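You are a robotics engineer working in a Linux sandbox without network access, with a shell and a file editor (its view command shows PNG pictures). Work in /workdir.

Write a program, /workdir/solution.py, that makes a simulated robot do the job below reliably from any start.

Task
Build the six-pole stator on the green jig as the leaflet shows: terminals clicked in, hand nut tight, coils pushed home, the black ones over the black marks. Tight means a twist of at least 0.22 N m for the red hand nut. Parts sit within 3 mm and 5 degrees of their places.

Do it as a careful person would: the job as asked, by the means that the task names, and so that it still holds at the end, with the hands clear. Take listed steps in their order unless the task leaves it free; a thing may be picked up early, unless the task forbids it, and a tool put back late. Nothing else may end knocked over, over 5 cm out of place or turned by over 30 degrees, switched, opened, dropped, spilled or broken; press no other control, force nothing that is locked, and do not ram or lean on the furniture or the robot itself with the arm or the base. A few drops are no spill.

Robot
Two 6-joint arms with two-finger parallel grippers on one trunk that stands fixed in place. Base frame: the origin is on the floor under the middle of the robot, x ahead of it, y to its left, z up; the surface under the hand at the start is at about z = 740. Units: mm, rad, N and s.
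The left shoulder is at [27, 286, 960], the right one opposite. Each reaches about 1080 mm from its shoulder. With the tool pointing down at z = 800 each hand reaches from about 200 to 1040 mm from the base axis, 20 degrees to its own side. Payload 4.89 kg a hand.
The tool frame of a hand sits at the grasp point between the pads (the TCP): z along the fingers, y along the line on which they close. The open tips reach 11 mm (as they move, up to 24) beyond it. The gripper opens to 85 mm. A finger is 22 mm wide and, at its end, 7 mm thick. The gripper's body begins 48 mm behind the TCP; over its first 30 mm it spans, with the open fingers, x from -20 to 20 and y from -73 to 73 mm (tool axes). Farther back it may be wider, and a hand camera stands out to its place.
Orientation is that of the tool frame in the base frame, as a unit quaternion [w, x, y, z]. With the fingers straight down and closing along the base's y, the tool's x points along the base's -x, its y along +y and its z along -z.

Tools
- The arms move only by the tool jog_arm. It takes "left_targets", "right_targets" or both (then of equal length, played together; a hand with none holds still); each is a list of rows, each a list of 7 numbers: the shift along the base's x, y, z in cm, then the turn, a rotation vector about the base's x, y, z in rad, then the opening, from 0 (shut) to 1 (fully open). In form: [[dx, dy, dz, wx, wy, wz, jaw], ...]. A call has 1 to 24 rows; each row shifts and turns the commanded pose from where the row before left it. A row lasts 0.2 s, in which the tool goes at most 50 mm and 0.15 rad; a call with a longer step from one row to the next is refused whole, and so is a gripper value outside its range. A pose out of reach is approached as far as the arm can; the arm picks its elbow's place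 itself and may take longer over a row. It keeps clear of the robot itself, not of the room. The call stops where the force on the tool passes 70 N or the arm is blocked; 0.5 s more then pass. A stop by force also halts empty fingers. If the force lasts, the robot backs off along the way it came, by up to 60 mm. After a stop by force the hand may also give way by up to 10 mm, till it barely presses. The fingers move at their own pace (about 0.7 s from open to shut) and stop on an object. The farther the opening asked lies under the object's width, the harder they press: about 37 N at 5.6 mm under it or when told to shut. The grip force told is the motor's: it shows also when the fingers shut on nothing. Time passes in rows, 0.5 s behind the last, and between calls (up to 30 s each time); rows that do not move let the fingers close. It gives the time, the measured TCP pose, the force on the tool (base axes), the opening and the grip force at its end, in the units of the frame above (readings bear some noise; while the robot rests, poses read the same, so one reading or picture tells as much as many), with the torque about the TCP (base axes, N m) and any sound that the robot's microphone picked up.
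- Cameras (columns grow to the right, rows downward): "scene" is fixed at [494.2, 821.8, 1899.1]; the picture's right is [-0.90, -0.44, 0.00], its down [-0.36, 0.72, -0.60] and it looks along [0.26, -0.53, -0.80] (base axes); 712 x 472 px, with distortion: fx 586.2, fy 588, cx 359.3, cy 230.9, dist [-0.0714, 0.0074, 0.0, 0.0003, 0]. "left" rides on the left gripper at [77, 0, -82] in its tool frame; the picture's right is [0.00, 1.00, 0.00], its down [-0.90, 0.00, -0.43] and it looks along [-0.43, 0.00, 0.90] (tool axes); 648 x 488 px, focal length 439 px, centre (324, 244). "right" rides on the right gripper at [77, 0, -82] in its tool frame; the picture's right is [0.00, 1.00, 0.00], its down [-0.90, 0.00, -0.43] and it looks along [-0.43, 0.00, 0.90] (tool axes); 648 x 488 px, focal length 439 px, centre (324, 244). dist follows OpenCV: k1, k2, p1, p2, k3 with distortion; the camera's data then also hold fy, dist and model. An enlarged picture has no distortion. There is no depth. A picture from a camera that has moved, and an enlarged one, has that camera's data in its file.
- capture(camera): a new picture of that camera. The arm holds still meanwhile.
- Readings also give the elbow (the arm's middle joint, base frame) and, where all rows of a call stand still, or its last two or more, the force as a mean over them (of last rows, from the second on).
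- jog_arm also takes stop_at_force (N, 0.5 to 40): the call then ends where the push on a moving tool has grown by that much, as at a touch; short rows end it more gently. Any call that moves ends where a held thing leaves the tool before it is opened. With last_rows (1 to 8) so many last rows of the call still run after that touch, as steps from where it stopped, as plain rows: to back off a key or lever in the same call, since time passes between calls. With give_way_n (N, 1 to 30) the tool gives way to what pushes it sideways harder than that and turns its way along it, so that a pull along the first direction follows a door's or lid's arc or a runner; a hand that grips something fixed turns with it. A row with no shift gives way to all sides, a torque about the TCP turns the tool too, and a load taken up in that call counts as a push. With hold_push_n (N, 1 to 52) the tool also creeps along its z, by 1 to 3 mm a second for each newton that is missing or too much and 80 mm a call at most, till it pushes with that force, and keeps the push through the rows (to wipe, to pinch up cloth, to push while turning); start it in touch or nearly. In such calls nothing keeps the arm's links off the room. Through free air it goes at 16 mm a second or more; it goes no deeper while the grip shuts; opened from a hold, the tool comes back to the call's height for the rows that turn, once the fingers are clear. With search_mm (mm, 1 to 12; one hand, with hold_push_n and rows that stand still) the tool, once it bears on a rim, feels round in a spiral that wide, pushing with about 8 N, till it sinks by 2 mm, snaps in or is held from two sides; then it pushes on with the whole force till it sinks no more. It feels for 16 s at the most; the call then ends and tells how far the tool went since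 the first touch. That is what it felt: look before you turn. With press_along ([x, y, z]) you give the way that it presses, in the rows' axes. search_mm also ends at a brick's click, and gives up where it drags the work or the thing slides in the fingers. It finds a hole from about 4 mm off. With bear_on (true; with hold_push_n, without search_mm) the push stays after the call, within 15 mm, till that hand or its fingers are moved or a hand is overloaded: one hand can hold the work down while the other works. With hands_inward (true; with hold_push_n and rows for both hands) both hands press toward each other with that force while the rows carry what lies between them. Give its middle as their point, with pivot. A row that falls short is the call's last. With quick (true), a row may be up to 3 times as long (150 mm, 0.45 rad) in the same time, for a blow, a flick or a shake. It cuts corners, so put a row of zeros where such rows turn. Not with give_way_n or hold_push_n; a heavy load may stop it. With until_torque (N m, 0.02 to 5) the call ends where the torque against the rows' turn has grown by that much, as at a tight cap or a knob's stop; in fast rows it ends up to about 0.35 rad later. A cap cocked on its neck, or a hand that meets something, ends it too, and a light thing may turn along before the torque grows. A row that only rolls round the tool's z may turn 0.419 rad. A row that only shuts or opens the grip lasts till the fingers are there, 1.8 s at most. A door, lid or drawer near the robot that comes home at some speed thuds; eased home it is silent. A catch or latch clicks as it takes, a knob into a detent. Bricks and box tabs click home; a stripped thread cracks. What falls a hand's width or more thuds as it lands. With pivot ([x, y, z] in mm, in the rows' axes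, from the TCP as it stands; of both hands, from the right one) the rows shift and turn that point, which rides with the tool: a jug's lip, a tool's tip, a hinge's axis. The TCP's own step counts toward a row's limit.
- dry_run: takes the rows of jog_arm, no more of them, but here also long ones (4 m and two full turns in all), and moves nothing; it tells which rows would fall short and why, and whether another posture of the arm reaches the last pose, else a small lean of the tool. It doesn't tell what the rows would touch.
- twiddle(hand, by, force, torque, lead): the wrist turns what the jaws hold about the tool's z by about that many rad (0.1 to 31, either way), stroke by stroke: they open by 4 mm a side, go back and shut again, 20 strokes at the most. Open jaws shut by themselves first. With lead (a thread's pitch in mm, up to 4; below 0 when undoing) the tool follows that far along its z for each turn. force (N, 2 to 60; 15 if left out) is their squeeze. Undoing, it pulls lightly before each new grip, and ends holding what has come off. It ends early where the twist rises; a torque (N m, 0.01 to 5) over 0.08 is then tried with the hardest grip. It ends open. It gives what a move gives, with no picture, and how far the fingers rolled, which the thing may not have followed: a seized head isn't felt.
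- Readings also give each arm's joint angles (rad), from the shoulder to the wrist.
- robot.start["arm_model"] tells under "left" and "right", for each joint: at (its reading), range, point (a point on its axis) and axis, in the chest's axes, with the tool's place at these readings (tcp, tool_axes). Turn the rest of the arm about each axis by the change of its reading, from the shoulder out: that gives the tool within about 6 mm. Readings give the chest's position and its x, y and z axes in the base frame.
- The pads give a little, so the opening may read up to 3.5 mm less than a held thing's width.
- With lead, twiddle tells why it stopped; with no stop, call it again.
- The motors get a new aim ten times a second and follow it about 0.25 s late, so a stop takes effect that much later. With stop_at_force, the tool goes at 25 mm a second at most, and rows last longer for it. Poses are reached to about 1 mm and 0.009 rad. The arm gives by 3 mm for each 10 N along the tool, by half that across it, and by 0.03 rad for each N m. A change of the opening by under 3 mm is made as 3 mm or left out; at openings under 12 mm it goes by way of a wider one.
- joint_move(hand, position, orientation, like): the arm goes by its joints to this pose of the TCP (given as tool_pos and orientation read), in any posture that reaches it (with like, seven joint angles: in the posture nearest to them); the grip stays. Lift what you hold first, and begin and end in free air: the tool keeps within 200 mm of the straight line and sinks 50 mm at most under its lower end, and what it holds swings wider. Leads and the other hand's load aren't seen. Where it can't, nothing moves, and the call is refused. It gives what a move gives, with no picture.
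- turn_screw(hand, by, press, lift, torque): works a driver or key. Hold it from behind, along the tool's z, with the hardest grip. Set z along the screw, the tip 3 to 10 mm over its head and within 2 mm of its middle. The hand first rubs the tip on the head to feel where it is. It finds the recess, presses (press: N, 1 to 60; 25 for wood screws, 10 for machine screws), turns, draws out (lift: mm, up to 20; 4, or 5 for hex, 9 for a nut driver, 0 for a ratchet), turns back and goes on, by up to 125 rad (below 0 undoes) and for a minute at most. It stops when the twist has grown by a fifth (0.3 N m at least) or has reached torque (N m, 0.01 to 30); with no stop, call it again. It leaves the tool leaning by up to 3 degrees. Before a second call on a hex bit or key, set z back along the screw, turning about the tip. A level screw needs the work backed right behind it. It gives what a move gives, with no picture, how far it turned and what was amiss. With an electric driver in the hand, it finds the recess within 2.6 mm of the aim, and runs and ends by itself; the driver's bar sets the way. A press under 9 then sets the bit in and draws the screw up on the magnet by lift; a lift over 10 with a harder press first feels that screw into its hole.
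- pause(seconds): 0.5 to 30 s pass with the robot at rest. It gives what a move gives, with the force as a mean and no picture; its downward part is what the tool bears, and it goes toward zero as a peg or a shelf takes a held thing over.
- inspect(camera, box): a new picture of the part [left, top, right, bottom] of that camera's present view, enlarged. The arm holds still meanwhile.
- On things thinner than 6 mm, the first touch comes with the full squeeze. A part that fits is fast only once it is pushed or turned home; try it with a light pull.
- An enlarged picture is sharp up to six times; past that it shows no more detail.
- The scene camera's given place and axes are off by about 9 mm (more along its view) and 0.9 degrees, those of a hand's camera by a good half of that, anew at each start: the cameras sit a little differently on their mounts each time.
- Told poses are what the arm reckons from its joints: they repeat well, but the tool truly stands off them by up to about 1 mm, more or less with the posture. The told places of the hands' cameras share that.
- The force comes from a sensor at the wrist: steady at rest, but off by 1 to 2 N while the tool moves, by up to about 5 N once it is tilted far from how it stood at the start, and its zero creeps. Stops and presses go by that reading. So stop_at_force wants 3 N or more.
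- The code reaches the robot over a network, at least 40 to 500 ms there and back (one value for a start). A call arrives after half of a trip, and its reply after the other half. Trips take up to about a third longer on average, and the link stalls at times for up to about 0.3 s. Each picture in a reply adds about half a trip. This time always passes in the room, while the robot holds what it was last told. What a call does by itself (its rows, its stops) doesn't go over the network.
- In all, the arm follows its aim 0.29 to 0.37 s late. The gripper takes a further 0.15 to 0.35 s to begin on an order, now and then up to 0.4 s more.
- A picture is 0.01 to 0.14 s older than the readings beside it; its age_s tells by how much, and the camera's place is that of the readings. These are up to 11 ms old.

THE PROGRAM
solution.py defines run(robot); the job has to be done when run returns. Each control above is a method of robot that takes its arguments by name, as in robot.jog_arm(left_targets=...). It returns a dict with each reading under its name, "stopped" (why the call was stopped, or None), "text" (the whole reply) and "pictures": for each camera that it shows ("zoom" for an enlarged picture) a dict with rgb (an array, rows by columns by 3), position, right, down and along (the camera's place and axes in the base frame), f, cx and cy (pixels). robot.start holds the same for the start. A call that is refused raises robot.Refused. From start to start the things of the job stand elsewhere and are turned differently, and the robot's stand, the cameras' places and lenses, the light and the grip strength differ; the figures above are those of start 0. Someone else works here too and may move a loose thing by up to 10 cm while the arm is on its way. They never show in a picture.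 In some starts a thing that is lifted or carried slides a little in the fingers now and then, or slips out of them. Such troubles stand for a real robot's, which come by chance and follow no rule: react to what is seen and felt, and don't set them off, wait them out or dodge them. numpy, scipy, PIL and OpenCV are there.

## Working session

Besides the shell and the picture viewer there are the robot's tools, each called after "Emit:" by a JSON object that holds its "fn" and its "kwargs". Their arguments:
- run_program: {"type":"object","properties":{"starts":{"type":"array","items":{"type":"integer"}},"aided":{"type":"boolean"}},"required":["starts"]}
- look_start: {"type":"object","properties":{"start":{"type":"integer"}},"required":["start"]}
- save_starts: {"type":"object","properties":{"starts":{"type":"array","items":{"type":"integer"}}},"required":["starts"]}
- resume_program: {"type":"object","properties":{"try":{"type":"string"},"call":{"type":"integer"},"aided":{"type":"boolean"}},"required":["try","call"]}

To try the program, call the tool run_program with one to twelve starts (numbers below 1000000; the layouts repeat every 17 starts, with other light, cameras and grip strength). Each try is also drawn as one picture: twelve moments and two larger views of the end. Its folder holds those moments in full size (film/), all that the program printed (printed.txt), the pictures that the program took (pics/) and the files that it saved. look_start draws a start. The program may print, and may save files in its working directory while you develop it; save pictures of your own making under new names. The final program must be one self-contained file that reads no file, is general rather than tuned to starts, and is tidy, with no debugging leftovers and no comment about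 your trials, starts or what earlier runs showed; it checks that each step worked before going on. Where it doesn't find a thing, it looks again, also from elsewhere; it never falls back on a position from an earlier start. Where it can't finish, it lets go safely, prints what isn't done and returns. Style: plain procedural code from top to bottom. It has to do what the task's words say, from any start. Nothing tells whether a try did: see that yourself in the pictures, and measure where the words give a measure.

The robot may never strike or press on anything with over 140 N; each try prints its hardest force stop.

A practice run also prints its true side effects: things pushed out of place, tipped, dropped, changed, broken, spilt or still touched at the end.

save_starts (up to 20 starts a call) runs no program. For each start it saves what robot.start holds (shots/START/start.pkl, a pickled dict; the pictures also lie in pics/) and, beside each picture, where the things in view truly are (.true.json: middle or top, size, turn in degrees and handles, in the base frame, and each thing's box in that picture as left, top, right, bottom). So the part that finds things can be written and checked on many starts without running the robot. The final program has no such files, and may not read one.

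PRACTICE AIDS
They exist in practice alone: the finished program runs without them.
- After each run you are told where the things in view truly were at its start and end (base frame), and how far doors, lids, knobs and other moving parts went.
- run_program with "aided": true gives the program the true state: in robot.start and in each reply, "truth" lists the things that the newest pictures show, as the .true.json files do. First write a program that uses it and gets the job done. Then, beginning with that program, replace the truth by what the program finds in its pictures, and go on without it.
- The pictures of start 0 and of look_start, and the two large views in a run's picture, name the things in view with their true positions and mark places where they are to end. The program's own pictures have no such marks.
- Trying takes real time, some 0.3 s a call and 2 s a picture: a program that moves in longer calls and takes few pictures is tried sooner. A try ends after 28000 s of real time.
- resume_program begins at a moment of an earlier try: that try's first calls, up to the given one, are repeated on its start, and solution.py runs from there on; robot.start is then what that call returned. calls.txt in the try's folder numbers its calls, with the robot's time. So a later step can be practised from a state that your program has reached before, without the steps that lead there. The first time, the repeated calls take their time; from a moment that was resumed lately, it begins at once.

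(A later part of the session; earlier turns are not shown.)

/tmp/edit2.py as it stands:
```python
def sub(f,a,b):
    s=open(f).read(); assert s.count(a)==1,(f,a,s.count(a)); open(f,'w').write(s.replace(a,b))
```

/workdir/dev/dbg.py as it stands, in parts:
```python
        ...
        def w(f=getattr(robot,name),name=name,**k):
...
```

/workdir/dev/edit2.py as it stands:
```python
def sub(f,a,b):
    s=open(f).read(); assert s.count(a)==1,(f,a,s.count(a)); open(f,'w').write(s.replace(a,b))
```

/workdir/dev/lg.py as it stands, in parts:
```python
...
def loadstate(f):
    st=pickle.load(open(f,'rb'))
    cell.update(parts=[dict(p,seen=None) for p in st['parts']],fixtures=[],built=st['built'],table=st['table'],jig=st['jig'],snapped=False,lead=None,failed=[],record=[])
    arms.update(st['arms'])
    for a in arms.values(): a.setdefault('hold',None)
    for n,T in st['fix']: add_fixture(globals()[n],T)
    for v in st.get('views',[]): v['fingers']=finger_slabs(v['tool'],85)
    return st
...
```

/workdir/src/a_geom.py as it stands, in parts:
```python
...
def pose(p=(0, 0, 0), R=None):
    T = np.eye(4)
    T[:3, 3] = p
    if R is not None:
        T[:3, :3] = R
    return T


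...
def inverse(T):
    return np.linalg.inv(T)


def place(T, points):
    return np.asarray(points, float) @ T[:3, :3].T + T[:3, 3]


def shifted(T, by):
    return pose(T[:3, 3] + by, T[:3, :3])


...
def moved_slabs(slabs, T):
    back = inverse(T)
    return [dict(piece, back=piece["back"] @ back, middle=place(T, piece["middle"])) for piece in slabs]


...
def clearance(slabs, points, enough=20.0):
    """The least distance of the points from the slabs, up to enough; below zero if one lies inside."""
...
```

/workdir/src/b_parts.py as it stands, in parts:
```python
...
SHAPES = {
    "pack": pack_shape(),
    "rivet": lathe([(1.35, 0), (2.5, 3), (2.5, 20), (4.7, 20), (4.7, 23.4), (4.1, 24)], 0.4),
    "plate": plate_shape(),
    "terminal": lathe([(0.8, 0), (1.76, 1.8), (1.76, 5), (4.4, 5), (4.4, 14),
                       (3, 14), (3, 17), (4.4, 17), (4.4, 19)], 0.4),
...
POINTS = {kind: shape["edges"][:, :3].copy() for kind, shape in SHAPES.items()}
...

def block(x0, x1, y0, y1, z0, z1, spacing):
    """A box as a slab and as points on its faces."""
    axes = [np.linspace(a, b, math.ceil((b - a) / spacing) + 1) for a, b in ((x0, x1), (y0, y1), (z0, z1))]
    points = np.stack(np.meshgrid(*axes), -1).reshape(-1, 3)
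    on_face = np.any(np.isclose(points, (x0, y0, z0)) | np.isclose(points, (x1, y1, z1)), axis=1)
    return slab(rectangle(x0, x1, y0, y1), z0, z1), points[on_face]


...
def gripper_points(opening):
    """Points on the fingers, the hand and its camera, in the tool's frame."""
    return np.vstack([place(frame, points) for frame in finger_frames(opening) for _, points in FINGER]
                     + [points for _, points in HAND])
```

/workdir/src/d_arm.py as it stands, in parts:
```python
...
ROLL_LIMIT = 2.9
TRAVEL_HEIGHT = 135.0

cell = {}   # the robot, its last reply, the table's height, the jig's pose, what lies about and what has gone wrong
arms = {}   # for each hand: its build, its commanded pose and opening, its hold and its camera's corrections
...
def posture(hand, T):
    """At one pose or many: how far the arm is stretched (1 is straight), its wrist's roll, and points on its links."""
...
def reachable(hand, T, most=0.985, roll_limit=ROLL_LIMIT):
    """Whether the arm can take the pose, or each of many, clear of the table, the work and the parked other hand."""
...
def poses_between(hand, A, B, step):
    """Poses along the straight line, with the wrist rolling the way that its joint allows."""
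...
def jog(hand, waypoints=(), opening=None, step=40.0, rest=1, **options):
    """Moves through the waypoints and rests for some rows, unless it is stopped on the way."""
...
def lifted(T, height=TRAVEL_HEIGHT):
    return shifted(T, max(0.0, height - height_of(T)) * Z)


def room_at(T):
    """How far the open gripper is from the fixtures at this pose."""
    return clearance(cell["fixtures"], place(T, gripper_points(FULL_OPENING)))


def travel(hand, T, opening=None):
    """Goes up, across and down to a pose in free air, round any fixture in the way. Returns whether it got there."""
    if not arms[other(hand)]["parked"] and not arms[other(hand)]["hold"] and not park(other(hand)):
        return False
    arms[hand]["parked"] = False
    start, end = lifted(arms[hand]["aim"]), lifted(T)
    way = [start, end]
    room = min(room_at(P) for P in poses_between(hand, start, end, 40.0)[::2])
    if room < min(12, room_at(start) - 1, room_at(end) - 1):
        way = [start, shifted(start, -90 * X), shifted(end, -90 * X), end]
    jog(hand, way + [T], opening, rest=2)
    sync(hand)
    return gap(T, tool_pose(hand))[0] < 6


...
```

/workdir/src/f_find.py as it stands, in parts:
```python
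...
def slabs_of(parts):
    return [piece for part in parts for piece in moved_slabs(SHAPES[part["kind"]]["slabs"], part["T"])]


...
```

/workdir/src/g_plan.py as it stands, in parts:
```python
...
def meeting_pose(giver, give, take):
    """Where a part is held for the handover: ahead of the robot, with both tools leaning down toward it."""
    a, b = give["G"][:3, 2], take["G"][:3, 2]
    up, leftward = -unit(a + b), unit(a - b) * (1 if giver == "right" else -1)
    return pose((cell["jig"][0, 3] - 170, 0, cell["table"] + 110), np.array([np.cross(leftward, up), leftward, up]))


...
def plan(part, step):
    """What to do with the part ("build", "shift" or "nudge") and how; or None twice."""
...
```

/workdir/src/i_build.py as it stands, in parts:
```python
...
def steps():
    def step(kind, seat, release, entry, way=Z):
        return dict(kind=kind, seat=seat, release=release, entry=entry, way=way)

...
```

```bash
cd /workdir && cat dev/dropstat.py; sed -n 195,228p src/a_geom.py; cat dev/mk.sh; cat dev/tr.sh; ls runs | tail -45 | tr '\n' ' '; grep -n "beside_jig" -A4 src/e_survey.py src/f_find.py | head -60
```

```text
import re,glob,collections,sys,math
S=collections.defaultdict(list)
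for f in sorted(glob.glob('/workdir/runs/*/trace.txt')):
    n=int(f.split('/')[-2][:3])
    if n<12: continue
    cur=None
    for l in open(f):
        m=re.search(r'> search (\w+(?: coil)?) \[(.*?)\]',l)
        if m:
            p=[float(x) for x in m[2].split()]; cur=(m[1],p) if p[2]>800 else None
        m=re.search(r'< search (None|<\w+(?: coil)? \[(.*?)\])',l)
        if m and cur:
            d=None if m[1]=='None' else round(math.dist([float(x) for x in m[2].split()][:2],cur[1][:2]))
            S[cur[0].split()[-1]].append((d,n)); cur=None
for k,v in S.items(): print(k,len(v),sorted([d for d,n in v if d is not None]),'lost',[n for d,n in v if d is None])
                for a, b in zip(piece["low"], piece["high"])]
        points = np.stack(np.meshgrid(*axes), -1).reshape(-1, 3)
        found.append(place(inverse(piece["back"]), points[outline_distance(piece, points[:, 0], points[:, 1]) < 0]))
    return np.vstack(found)


def clearance(slabs, points, enough=20.0):
    """The least distance of the points from the slabs, up to enough; below zero if one lies inside."""
    least = enough
    points = np.ascontiguousarray(points.T)
    low, high = points.min(1), points.max(1)
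    for piece in slabs:
        if math.dist(piece["middle"], np.minimum(np.maximum(piece["middle"], low), high)) > piece["radius"] + least:
            continue
        local = piece["back"][:3, :3] @ points + piece["back"][:3, 3:]
        beyond = np.maximum(piece["low"][:, None] - local, local - piece["high"][:, None])
        near = beyond.max(0) < least
        if near.any():
            across, along = outline_distance(piece, local[0, near], local[1, near]), beyond[2, near]
            outside = np.hypot(np.maximum(across, 0), np.maximum(along, 0))
            least = min(least, (outside + np.minimum(np.maximum(across, along), 0)).min())
    return least


def share_inside(slabs, points):
    """The share of the points that lie inside the slabs."""
    inside = np.zeros(len(points), bool)
    for piece in slabs:
        x, y, z = place(piece["back"], points).T
        inside |= (outline_distance(piece, x, y) < 0) & (z > piece["low"][2]) & (z < piece["high"][2])
    return inside.mean()


def hidden(slabs, points, eye, margin=0.0):
#!/bin/bash
cd /workdir; cat src/[a-y]_*.py "$@" > solution.py; python3 -c "import solution"
#!/bin/bash
# tr.sh RUN from to
sed -n "$2,$3p" /workdir/runs/$1/trace.txt | awk '/fit\[triangulated\]|fit\[seated_gap\]|fit\[held_pose\]/{k=$1; for(i=1;i<=NF;i++) if($i=="share"){s=$(i+1); v=$(i-1)}; if(k==pk&&v==pv){printf " %s",s} else {if(pk!="")print ""; printf "   %s %s %s",k,v,s}; pk=k;pv=v;next} {if(pk!="")print ""; pk=""; print}' | grep -v -E "^ *> (best_|true_grip|line_up|slide_in|seated_gap|finish|free_hands)|< free_hands|< best_(move|handover) None" | sed -e 's/jog_arm //; s/stop_at_force/sf/; s/ M\[[^]]*\]//; s/stop=None//; s/; the commanded pose.*heard/ heard/; s/; the commanded pose.*//' | cut -c1-${4:-190}
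028_start22 028_start23 028_start24 028_start25 029_start22 030_start25 031_start22 032_start26 032_start27 032_start28 032_start29 032_start30 032_start31 032_start32 032_start33 032_start38 033_start34 033_start35 033_start36 033_start37 033_start39 033_start40 033_start41 033_start42 033_start55 033_start56 034_start43 034_start44 034_start45 034_start46 034_start47 034_start48 034_start49 034_start50 034_start51 034_start57 035_start60 035_start61 035_start62 035_start63 035_start64 035_start65 035_start66 035_start67 035_start68 src/f_find.py:20:def beside_jig(x, y):
src/f_find.py-21-    """The point of the table that lies this far from the jig's middle."""
src/f_find.py-22-    return np.r_[cell["jig"][:2, 3] + (x, y), cell["table"]]
src/f_find.py-23-
src/f_find.py-24-
--
src/f_find.py:52:    points = np.mgrid[150:600:5, -600:600:20, 0:1].reshape(3, -1).T + beside_jig(0, 0)
src/f_find.py-53-    votes = np.zeros(len(points))
src/f_find.py-54-    for view in views:
src/f_find.py-55-        pixels = project(view, points)[0]
src/f_find.py-56-        shown = in_frame(view, pixels) & ~hidden(cell["fixtures"] + view["fingers"], points, eye_of(view), 10)
--
src/f_find.py:204:    views = [view_from_above(beside_jig(*spot)) for spot in OVERVIEW]
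src/f_find.py-205-    views = [view for view in views if view]
src/f_find.py-206-    find_fixtures(views)
src/f_find.py-207-    while views:
src/f_find.py-208-        notice(views.pop(0), SHAPES)
--
src/f_find.py:418:    points = np.stack(np.meshgrid(steps, steps, np.arange(2, 100, 3.0)), -1) + beside_jig(0, 0)
src/f_find.py-419-    votes = np.array([chart["change"].flat[shown_cells(chart, points)] for chart in charts])
src/f_find.py-420-    weight = gaussian_filter(np.maximum(votes.sum(0), 0) ** 3 * (votes.min(0) > -0.5), size / 6, mode="constant")
src/f_find.py-421-    places = []
src/f_find.py-422-    while len(places) < 3 and weight.max() > 0.02:
--
src/f_find.py:509:    return ([(beside_jig(x, y), 390, 0.0, 0.0) for x, y in OVERVIEW]
src/f_find.py:510:            + [(beside_jig(x * side, y), 300, 0.3, 0.5 * side) for y, side in zip(range(470, -600, -170), [1, -1] * 4)
src/f_find.py-511-               for x in (-260, -90, 80, 250)])
src/f_find.py-512-
src/f_find.py-513-
src/f_find.py-514-def hunches(view, kind):
```

View /workdir/start0/pics/000_scene.png

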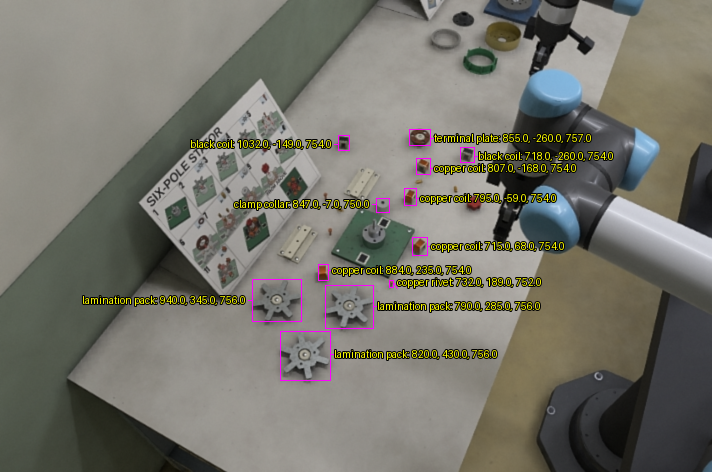

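```bash
cd /workdir && python3 - <<'E'
import json,numpy as np,cv2,glob
c=json.load(open('start0/pics/000_scene.json'))
print(c.keys())
K=np.array([[c['f'],0,c['cx']],[0,c.get('fy',c['f']),c['cy']],[0,0,1]])
for px in [(467,470),(490,400),(560,205),(630,20),(68,380),(160,470),(380,0)]:
    u=cv2.undistortPoints(np.array([[px]],float),K,np.array(c['dist']))[0,0]
    d=u[0]*np.array(c['right'])+u[1]*np.array(c['down'])+np.array(c['along'])
    p=np.array(c['position']); print(px,(p+d*(740-p[2])/d[2]).round())
E
python3 dev/dropstat.py; grep -n -B3 -A12 "left the tool" runs/034_start51/trace.txt | cut -c1-200 | tail -40; grep -i "jig\|floor\|fell\|dropp" runs/034_start51/*.txt | grep -v trace | head
```

```text
dict_keys(['position', 'right', 'down', 'along', 'f', 'cx', 'cy', 'fy', 'dist', 'model', 'age_s'])
(467, 470) [440. 469. 740.]
(490, 400) [446. 318. 740.]
(560, 205) [ 451. -251.  740.]
(630, 20) [  439. -1178.   740.]
(68, 380) [1254.  676.  740.]
(160, 470) [966. 733. 740.]
(380, 0) [1260. -886.  740.]
rivet 20 [1, 1, 1, 15, 15, 16, 18, 31, 31, 31, 31, 52, 54, 62, 62, 67, 86, 103, 108, 108] lost []
coil 35 [0, 0, 0, 0, 0, 1, 1, 17, 30, 31, 36, 36, 37, 41, 48, 58, 62, 63, 82, 86, 87, 90, 94, 96, 101, 101, 115, 119, 122, 132, 133, 143, 162, 191, 335] lost []
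terminal 29 [0, 1, 1, 8, 12, 12, 14, 14, 14, 14, 17, 21, 24, 29, 29, 29, 37, 37, 44, 51, 55, 56, 68, 84, 133, 136, 196] lost [34, 35]
pack 29 [1, 4, 6, 8, 8, 10, 16, 23, 31, 38, 47, 55, 60, 62, 63, 70, 72, 84, 97, 99, 101, 102, 107, 114, 121, 122, 129, 132, 239] lost []
collar 4 [78, 127, 128, 154] lost []
plate 6 [3, 22, 42, 46, 53] lost [17]
nut 5 [74, 103, 125, 143, 151] lost []
573-  #362 jog_arm right {'stop_at_force': 15.0} pos[755.2, -77.1, 795.3] F[-0.5, 0.0, 0.4] M[0.0, -0.08, 0.02] open 8.9 g30.4 stop=None 
574- < pick_up True cpu0
575- > hand_over <right w8.8 o21.8 c0.1 tilt0 tool[754. -78. 766.] G[20.6  0.  -1.8]> <None w8.8 oNone c0.0 tilt45 tool[649.  25. 876.] G[ 0.   0.  35.2]> <left w8.8 o21.8 c0.0 tilt0 tool[797.  99. 83
576:  #363 jog_arm right {} pos[684.9, -36.0, 899.2] F[-1.5, -2.2, -0.5] M[0.28, -0.18, -0.07] open 0.0 g23.1 stop=stopped in row 18 (right hand): the held thing left the tool; the commanded pose is n
577-  #364 pause right {'seconds': 1.0} pos[685.0, -36.0, 899.2] F[-1.4, -2.2, -0.3] M[0.27, -0.16, -0.07] open 0.0 g23.0 stop=None heard: thud, thud, thud
578- < hand_over False cpu0
579- > search terminal [683.78 -26.79 882.05] t=906.7 call=364
580-  > stray_on_work terminal t=924.4 call=370
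581-   #373 jog_arm left {} pos[822.8, 86.7, 964.1] F[0.6, 0.7, 0.0] M[-0.07, 0.06, 0.01] open 85.2 g0.1 stop=None 
582-   strays 145 []
583-  < stray_on_work None cpu7
584- < search None cpu17
585- > search terminal t=975.0 call=387
586-  > stray_on_work terminal t=991.8 call=394
587-   strays 155 []
588-  < stray_on_work None cpu12
```

```bash
cd /workdir && sed -n 1,27p src/a_geom.py; grep -n "def slabs_of\|def work_slabs\|def jig_slabs\|def cover_slabs" -A4 src/*.py; grep -n 'cell\["fixtures"\] *[+=]\|fixtures=' src/*.py; cat dev/lg.py; cat dev/t_pl.py
```

```text
"""Builds the six-pole stator on the green jig.

The hand cameras find the jig and the parts by matching the edges of their known shapes. The parts go on in the
leaflet's order: packs, rivets, plate, terminals, collar, nut, black coils, copper coils. Each is looked at in the
fingers, slid on by feel and looked at in its seat. A part that was moved or dropped is searched for and taken anew.
"""

import collections
import functools
import itertools
import math

import cv2
import numpy as np
from scipy.ndimage import gaussian_filter
from scipy.optimize import least_squares
from scipy.spatial.transform import Rotation

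# ----------------------------------------------------------------------------
# Poses are 4 x 4 matrices; lengths are in mm, angles in rad.
# ----------------------------------------------------------------------------

X, Y, Z = np.eye(3)
DOWN = np.diag([-1.0, 1.0, -1.0])
DEG = math.pi / 180


src/f_find.py:16:def slabs_of(parts):
src/f_find.py-17-    return [piece for part in parts for piece in moved_slabs(SHAPES[part["kind"]]["slabs"], part["T"])]
src/f_find.py-18-
src/f_find.py-19-
src/f_find.py-20-def beside_jig(x, y):
--
src/f_find.py:25:def jig_slabs():
src/f_find.py-26-    return moved_slabs(JIG["slabs"], cell["jig"])
src/f_find.py-27-
src/f_find.py-28-
src/f_find.py-29-def add_fixture(shape, T):
--
src/f_find.py:227:def work_slabs():
src/f_find.py-228-    return jig_slabs() + slabs_of(cell["built"])
src/f_find.py-229-
src/f_find.py-230-
src/f_find.py:231:def cover_slabs():
src/f_find.py-232-    """What may hide a loose part: the work and the loose parts that are fairly sure."""
src/f_find.py-233-    return work_slabs() + slabs_of([part for part in cell["parts"] if part["share"] > 0.7])
src/f_find.py-234-
src/f_find.py-235-
src/d_arm.py:18:    cell.update(robot=robot, reply=robot.start, table=740.0, jig=None, fixtures=[], parts=[], built=[],
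src/f_find.py:30:    cell["fixtures"] += moved_slabs(shape["slabs"], T)
src/f_find.py:56:        shown = in_frame(view, pixels) & ~hidden(cell["fixtures"] + view["fingers"], points, eye_of(view), 10)
src/g_plan.py:97:    return cell["fixtures"] + slabs_of(cell["built"]), slabs_of([old for old in cell["parts"] if old is not part]), care
import sys,pickle,glob,time
sys.path.insert(0,'/workdir')
for f in sorted(glob.glob('/workdir/src/[a-y]_*.py')): exec(open(f).read())
from PIL import Image
def loadlog(s):
    d=pickle.load(open(f'/workdir/runs/00{7 if s<9 else 8}_start{s}/log.pkl','rb'))
    for v in d['survey']:
        v['T']=v['tool']@CAMERA_MOUNT@d['mount'][v['hand']]; v['fingers']=finger_slabs(v['tool'],85)
    d['things']={t['name']:t for t in d['truth']}
    return d
def overlay(view,items,k=1,cover=()):
    im=cv2.resize(np.ascontiguousarray(view['rgb']),None,fx=k,fy=k,interpolation=cv2.INTER_CUBIC)
    for shape,T in items:
        P,_=visible_edges(view,shape,T,cover)
        for u,v in (project(view,place(T,P))[0]+0.5)*k-0.5: cv2.circle(im,(int(u*16),int(v*16)),12,(255,0,255),-1,cv2.LINE_AA,4)
    return im
def grid(ims,out,cols=2,scale=1):
    if scale!=1: ims=[cv2.resize(i,None,fx=scale,fy=scale,interpolation=cv2.INTER_AREA) for i in ims]
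    h=max(i.shape[0] for i in ims);w=max(i.shape[1] for i in ims)
    W=np.zeros((h*((len(ims)+cols-1)//cols),w*cols,3),np.uint8)
    for n,i in enumerate(ims): W[n//cols*h:n//cols*h+i.shape[0],n%cols*w:n%cols*w+i.shape[1]]=i
    Image.fromarray(W).save(out)
def loadstate(f):
    st=pickle.load(open(f,'rb'))
    cell.update(parts=[dict(p,seen=None) for p in st['parts']],fixtures=[],built=st['built'],table=st['table'],jig=st['jig'],snapped=False,lead=None,failed=[],record=[])
    arms.update(st['arms'])
    for a in arms.values(): a.setdefault('hold',None)
    for n,T in st['fix']: add_fixture(globals()[n],T)
    for v in st.get('views',[]): v['fingers']=finger_slabs(v['tool'],85)
    return st
import json
def viewof(run,n,opening,st,hand="left"):
    f=[f for f in sorted(glob.glob(f'/workdir/runs/{run}/pics/*.png'),key=lambda f:int(f.split('/')[-1].split('_')[0])) if not f.split('/')[-1].startswith('000')][n]
    p=json.load(open(f[:-3]+'json')); axes=Rotation.from_matrix(np.array([p['right'],p['down'],p['along']]).T).as_matrix()
    tool=pose(np.array(p['position'])+arms[hand]['shift'],axes)@inverse(CAMERA_MOUNT)
    return dict(rgb=np.array(Image.open(f).convert('RGB')),f=p['f'],centre=np.array([p['cx'],p['cy']])-0.5,hand=hand,tool=tool,T=camera_pose(hand,tool),fingers=finger_slabs(tool,opening),id=n,file=f)
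__name__='x'; exec(open('/workdir/dev/t_samples.py').read())
for f in sys.argv[1:]:
    st=loadstate(f); part=st['part']; cell['failed']=st['failed']; step=[x for x in steps()[len(cell['built']):] if x['kind']==part['kind']][0]
    t=time.time(); use,how=plan(part,step); print(f,use,describe(use,how),f'{time.time()-t:.0f}s')
```

```bash
cd /workdir && python3 - <<'E'
exec(open('/workdir/dev/edit2.py').read())
sl='''def slabs_of(parts):
    return [piece for part in parts for piece in moved_slabs(SHAPES[part["kind"]]["slabs"], part["T"])]


'''
sub('src/f_find.py', sl, '')
sub('src/b_parts.py', 'def block(x0', sl+'def block(x0')
sub('src/a_geom.py', 'from scipy.ndimage import gaussian_filter', 'from scipy.ndimage import gaussian_filter, maximum_filter1d')
sub('src/d_arm.py', 'TRAVEL_HEIGHT = 135.0', 'TRAVEL_HEIGHT, CARRY_HEIGHT = 135.0, 50.0')
sub('src/d_arm.py', 'def travel(hand, T, opening=None):', '''def low_way(hand, way, T):
    """The way to a pose for a hand with a part in it, sunk to where both just keep clear, so that no fall is far."""
    hold, slabs = arms[hand]["hold"], cell["fixtures"] + slabs_of(cell["built"])
    load = place(inverse(hold["grip"]["G"]), POINTS[hold["kind"]][::4])
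    body = np.vstack([gripper_points(hold["grip"]["width"]), load])

    def clear(P):
        points = place(P, body)
        return points[:, 2].min() > cell["table"] + CARRY_HEIGHT and clearance(slabs, points) >= 20 and reachable(hand, P)

    def lowest(P):
        return P[2, 3] - max(itertools.takewhile(lambda by: clear(shifted(P, -by * Z)), range(0, 100, 6)), default=0)

    path = way[:1] + [P for A, B in zip(way, way[1:]) for P in poses_between(hand, A, B, 30.0)]
    heights = maximum_filter1d([arms[hand]["aim"][2, 3], *map(lowest, path), T[2, 3]], 3)[1:-1]
    return [shifted(P, (height - P[2, 3]) * Z) for P, height in zip(path, heights)]


def travel(hand, T, opening=None):''')
sub('src/d_arm.py', '''    jog(hand, way + [T], opening, rest=2)
''', '''    jog(hand, (low_way(hand, way, T) if arms[hand]["hold"] else way) + [T], opening, rest=2)
''')
sub('src/g_plan.py', 'cell["table"] + 110), np.array', 'cell["table"] + 75), np.array')
E
ls runs/034_start51/ runs/034_start51/pl runs/034_start51/st | head -60; awk 'length>120{print FILENAME": "FNR}' src/*.py
```

```text
runs/034_start51/:
calls.txt
film
film.png
held
ov
pics
pl
printed.txt
solution.py
st
stray
trace.txt

runs/034_start51/pl:
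0160.pkl

runs/034_start51/st:
00.pkl
01.pkl
02.pkl
03.pkl
04.pkl
05.pkl
06.pkl
07.pkl
08.pkl
09.pkl
src/d_arm.py: 161
```

```bash
cd /workdir && python3 - <<'E'
exec(open('/workdir/dev/edit2.py').read())
sub('src/d_arm.py', '''        return points[:, 2].min() > cell["table"] + CARRY_HEIGHT and clearance(slabs, points) >= 20 and reachable(hand, P)
''','''        height = points[:, 2].min() - cell["table"]
        return height > CARRY_HEIGHT and clearance(slabs, points, 21.0) > 20 and reachable(hand, P)
''')
E
cat > dev/t_low.py <<'E'
exec(open('/workdir/dev/lg.py').read())
def way_for(hand,T):
    start, end = lifted(arms[hand]["aim"]), lifted(T)
    way = [start, end]
    room = min(room_at(P) for P in poses_between(hand, start, end, 40.0)[::2])
    if room < min(12, room_at(start) - 1, room_at(end) - 1):
        way = [start, shifted(start, -90 * X), shifted(end, -90 * X), end]
    t=time.process_time(); w=[arms[hand]['aim']]+low_way(hand,way,T)+[T]; t=time.process_time()-t
    hold=arms[hand]['hold']; body=np.vstack([gripper_points(hold["grip"]["width"]),place(inverse(hold["grip"]["G"]), POINTS[hold["kind"]])])
    slabs=cell["fixtures"] + slabs_of(cell["built"])
    fine=[P for A,B in zip(w[1:],w[2:]) if not np.allclose(A,B) for P in poses_between(hand,A,B,5)]
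    return f"room {min(clearance(slabs,place(P,body),40) for P in fine):.0f} reach {all(reachable(hand,P) for P in fine)} cpu {t:.1f} h "+' '.join(f"{place(P,body)[:,2].min()-cell['table']:.0f}" for P in w)
for f in sys.argv[1:]:
    st=loadstate(f); step=steps()[len(cell['built'])]
    parts=[p for p in cell['parts'] if p['kind']==step['kind']]
    if not parts: continue
    part=parts[0]; part.setdefault('rise',0)
    use,how=plan(part,step)
    if use!='build': print(f,use); continue
    h=how[0]; arms[h['hand']].update(hold=h,aim=shifted(h['T']@h['grip']['G'],h['back']))
    if len(how)==3:
        m=how[1]; print('   to meeting',way_for(h['hand'],m['T']@h['grip']['G']))
        arms[h['hand']]['hold']=None
        e=how[2]; arms[e['hand']].update(hold=e,aim=m['T']@m['grip']['G'])
        print('   lowest taker',place(m['T']@m['grip']['G'],gripper_points(21.))[:,2].min()-cell['table'], 'links',posture(e['hand'],m['T']@m['grip']['G'])[2][:,2].min()-740,posture(h['hand'],m['T']@h['grip']['G'])[2][:,2].min()-740)
    e=how[-1]; variant = pose(-step["way"] * step["release"]) @ inverse(cell["jig"] @ step["seat"]) @ e["T"]
    T=lifted(cell["jig"] @ step["seat"] @ pose(step["way"] * (step["entry"] + 4.0)) @ variant @ e['grip']['G'])
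    print(f[-22:],step['kind'],e['hand'],way_for(e['hand'],T))
    for a in arms.values(): a['hold']=None
E
python3 dev/t_low.py runs/034_start50/st/*.pkl runs/034_start44/st/0[3-9].pkl
```

```text
/034_start50/st/00.pkl pack left room 24 reach True cpu 0.2 h 44 51 51 51 51 51 51 51 51 51 69 117 117 117 141 141
/034_start50/st/01.pkl pack left room 24 reach True cpu 0.2 h 44 51 51 51 51 51 51 51 51 51 63 69 111 117 117 117 117 141 141
/034_start50/st/02.pkl pack left room 20 reach True cpu 0.3 h 44 51 51 51 51 51 69 69 69 69 99 105 111 117 117 117 117 141 141
/034_start50/st/03.pkl rivet left room 23 reach True cpu 0.1 h 30 50 50 50 74 86 116 116 116 116
/034_start50/st/04.pkl rivet left room 28 reach True cpu 0.2 h 30 50 50 50 50 50 50 50 50 50 50 50 62 74 104 116 116
/034_start50/st/05.pkl rivet left room 23 reach True cpu 0.1 h 30 50 50 50 50 50 50 50 50 50 50 50 68 86 116 116 116 116
/034_start50/st/06.pkl plate right room 20 reach True cpu 0.3 h 44 54 54 54 54 54 54 54 54 54 54 54 54 54 54 54 54 54 72 78 78 108 114 114 114 138 138
   to meeting room 21 reach True cpu 0.3 h 30 56 56 61 67 72 72 71 71 71 65 65 53 54 55 56 63 63
   lowest taker 75.0924335835715 links 241.34852006059396 232.6746368355664
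/034_start50/st/07.pkl terminal left room 21 reach True cpu 0.3 h 74 74 55 54 54 53 52 51 56 56 55 60 72 77 77 77 100 106 106 106 106 124 124
   to meeting room 21 reach True cpu 0.4 h 30 56 56 61 67 72 78 77 77 71 65 65 53 54 55 56 63 63
   lowest taker 75.0924335835715 links 241.34852006059396 232.6746368355664
/034_start50/st/08.pkl terminal left room 21 reach True cpu 0.2 h 74 74 55 53 52 57 56 61 66 71 101 112 112 112 124 124
   to meeting room 23 reach True cpu 0.2 h 35 56 68 79 115 114 114 114 96 79 55 56 63 63
   lowest taker 75.0924335835715 links 241.34852006059396 232.6746368355664
/034_start50/st/09.pkl terminal left room 25 reach True cpu 0.3 h 74 74 55 54 53 52 51 57 56 55 55 54 65 71 77 76 82 100 106 124 124
/034_start50/st/10.pkl collar right room 27 reach True cpu 0.2 h 30 53 53 53 53 53 53 53 53 53 53 53 65 77 113 119 125 125
/034_start50/st/11.pkl nut left room 24 reach True cpu 0.1 h 30 54 54 54 54 66 90 114 114 126 126
/034_start50/st/12.pkl black coil left room 22 reach True cpu 0.2 h 30 53 53 53 77 77 125 125
/034_start50/st/13.pkl black coil left room 24 reach True cpu 0.1 h 30 53 83 95 125 125 125 125 125 125 125 125
/034_start50/st/14.pkl copper coil left room 21 reach True cpu 0.2 h 30 53 53 53 53 53 53 53 53 53 53 77 77 77 125 125
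/034_start50/st/15.pkl copper coil left room 24 reach True cpu 0.2 h 30 53 53 53 53 53 53 53 53 53 71 107 125 125 125 125 125 125
/034_start50/st/16.pkl copper coil left room 22 reach True cpu 0.1 h 30 53 53 53 53 77 107 119 119 119 125 125
/034_start50/st/17.pkl copper coil left room 26 reach True cpu 0.2 h 30 53 53 53 53 53 71 77 125 125
/034_start44/st/03.pkl rivet left room 28 reach True cpu 0.0 h 30 74 104 116 116
/034_start44/st/04.pkl rivet left room 22 reach True cpu 0.0 h 30 74 98 104 116 116
/034_start44/st/05.pkl rivet left room 22 reach True cpu 0.1 h 30 50 50 50 68 74 98 104 116 116
runs/034_start44/st/06.pkl shift
runs/034_start44/st/07.pkl shift
runs/034_start44/st/08.pkl shift
   to meeting room 40 reach True cpu 0.1 h 30 56 56 55 54 54 54 54 55 56 63 63
   lowest taker 75.0924335835715 links 244.0784499886811 235.64230085594932
/034_start44/st/09.pkl terminal left room 24 reach True cpu 0.3 h 74 74 55 54 53 52 52 51 56 55 55 54 54 65 71 76 76 82 100 106 124 124
```

```bash
cd /workdir && python3 - <<'E'
exec(open('/workdir/dev/edit2.py').read())
sub('src/d_arm.py', 'cell["fixtures"] + slabs_of(cell["built"])\n    load', 'cell["fixtures"] + slabs_of(cell["built"] + cell["parts"])\n    load')
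E
awk 'length>120{print FILENAME": "FNR}' src/*.py; dev/mk.sh dev/dbg.py && df -h /workdir | tail -1; du -sh runs
```

```text
/dev/vda        252G   14G   68G  17% /
12G	runs
```

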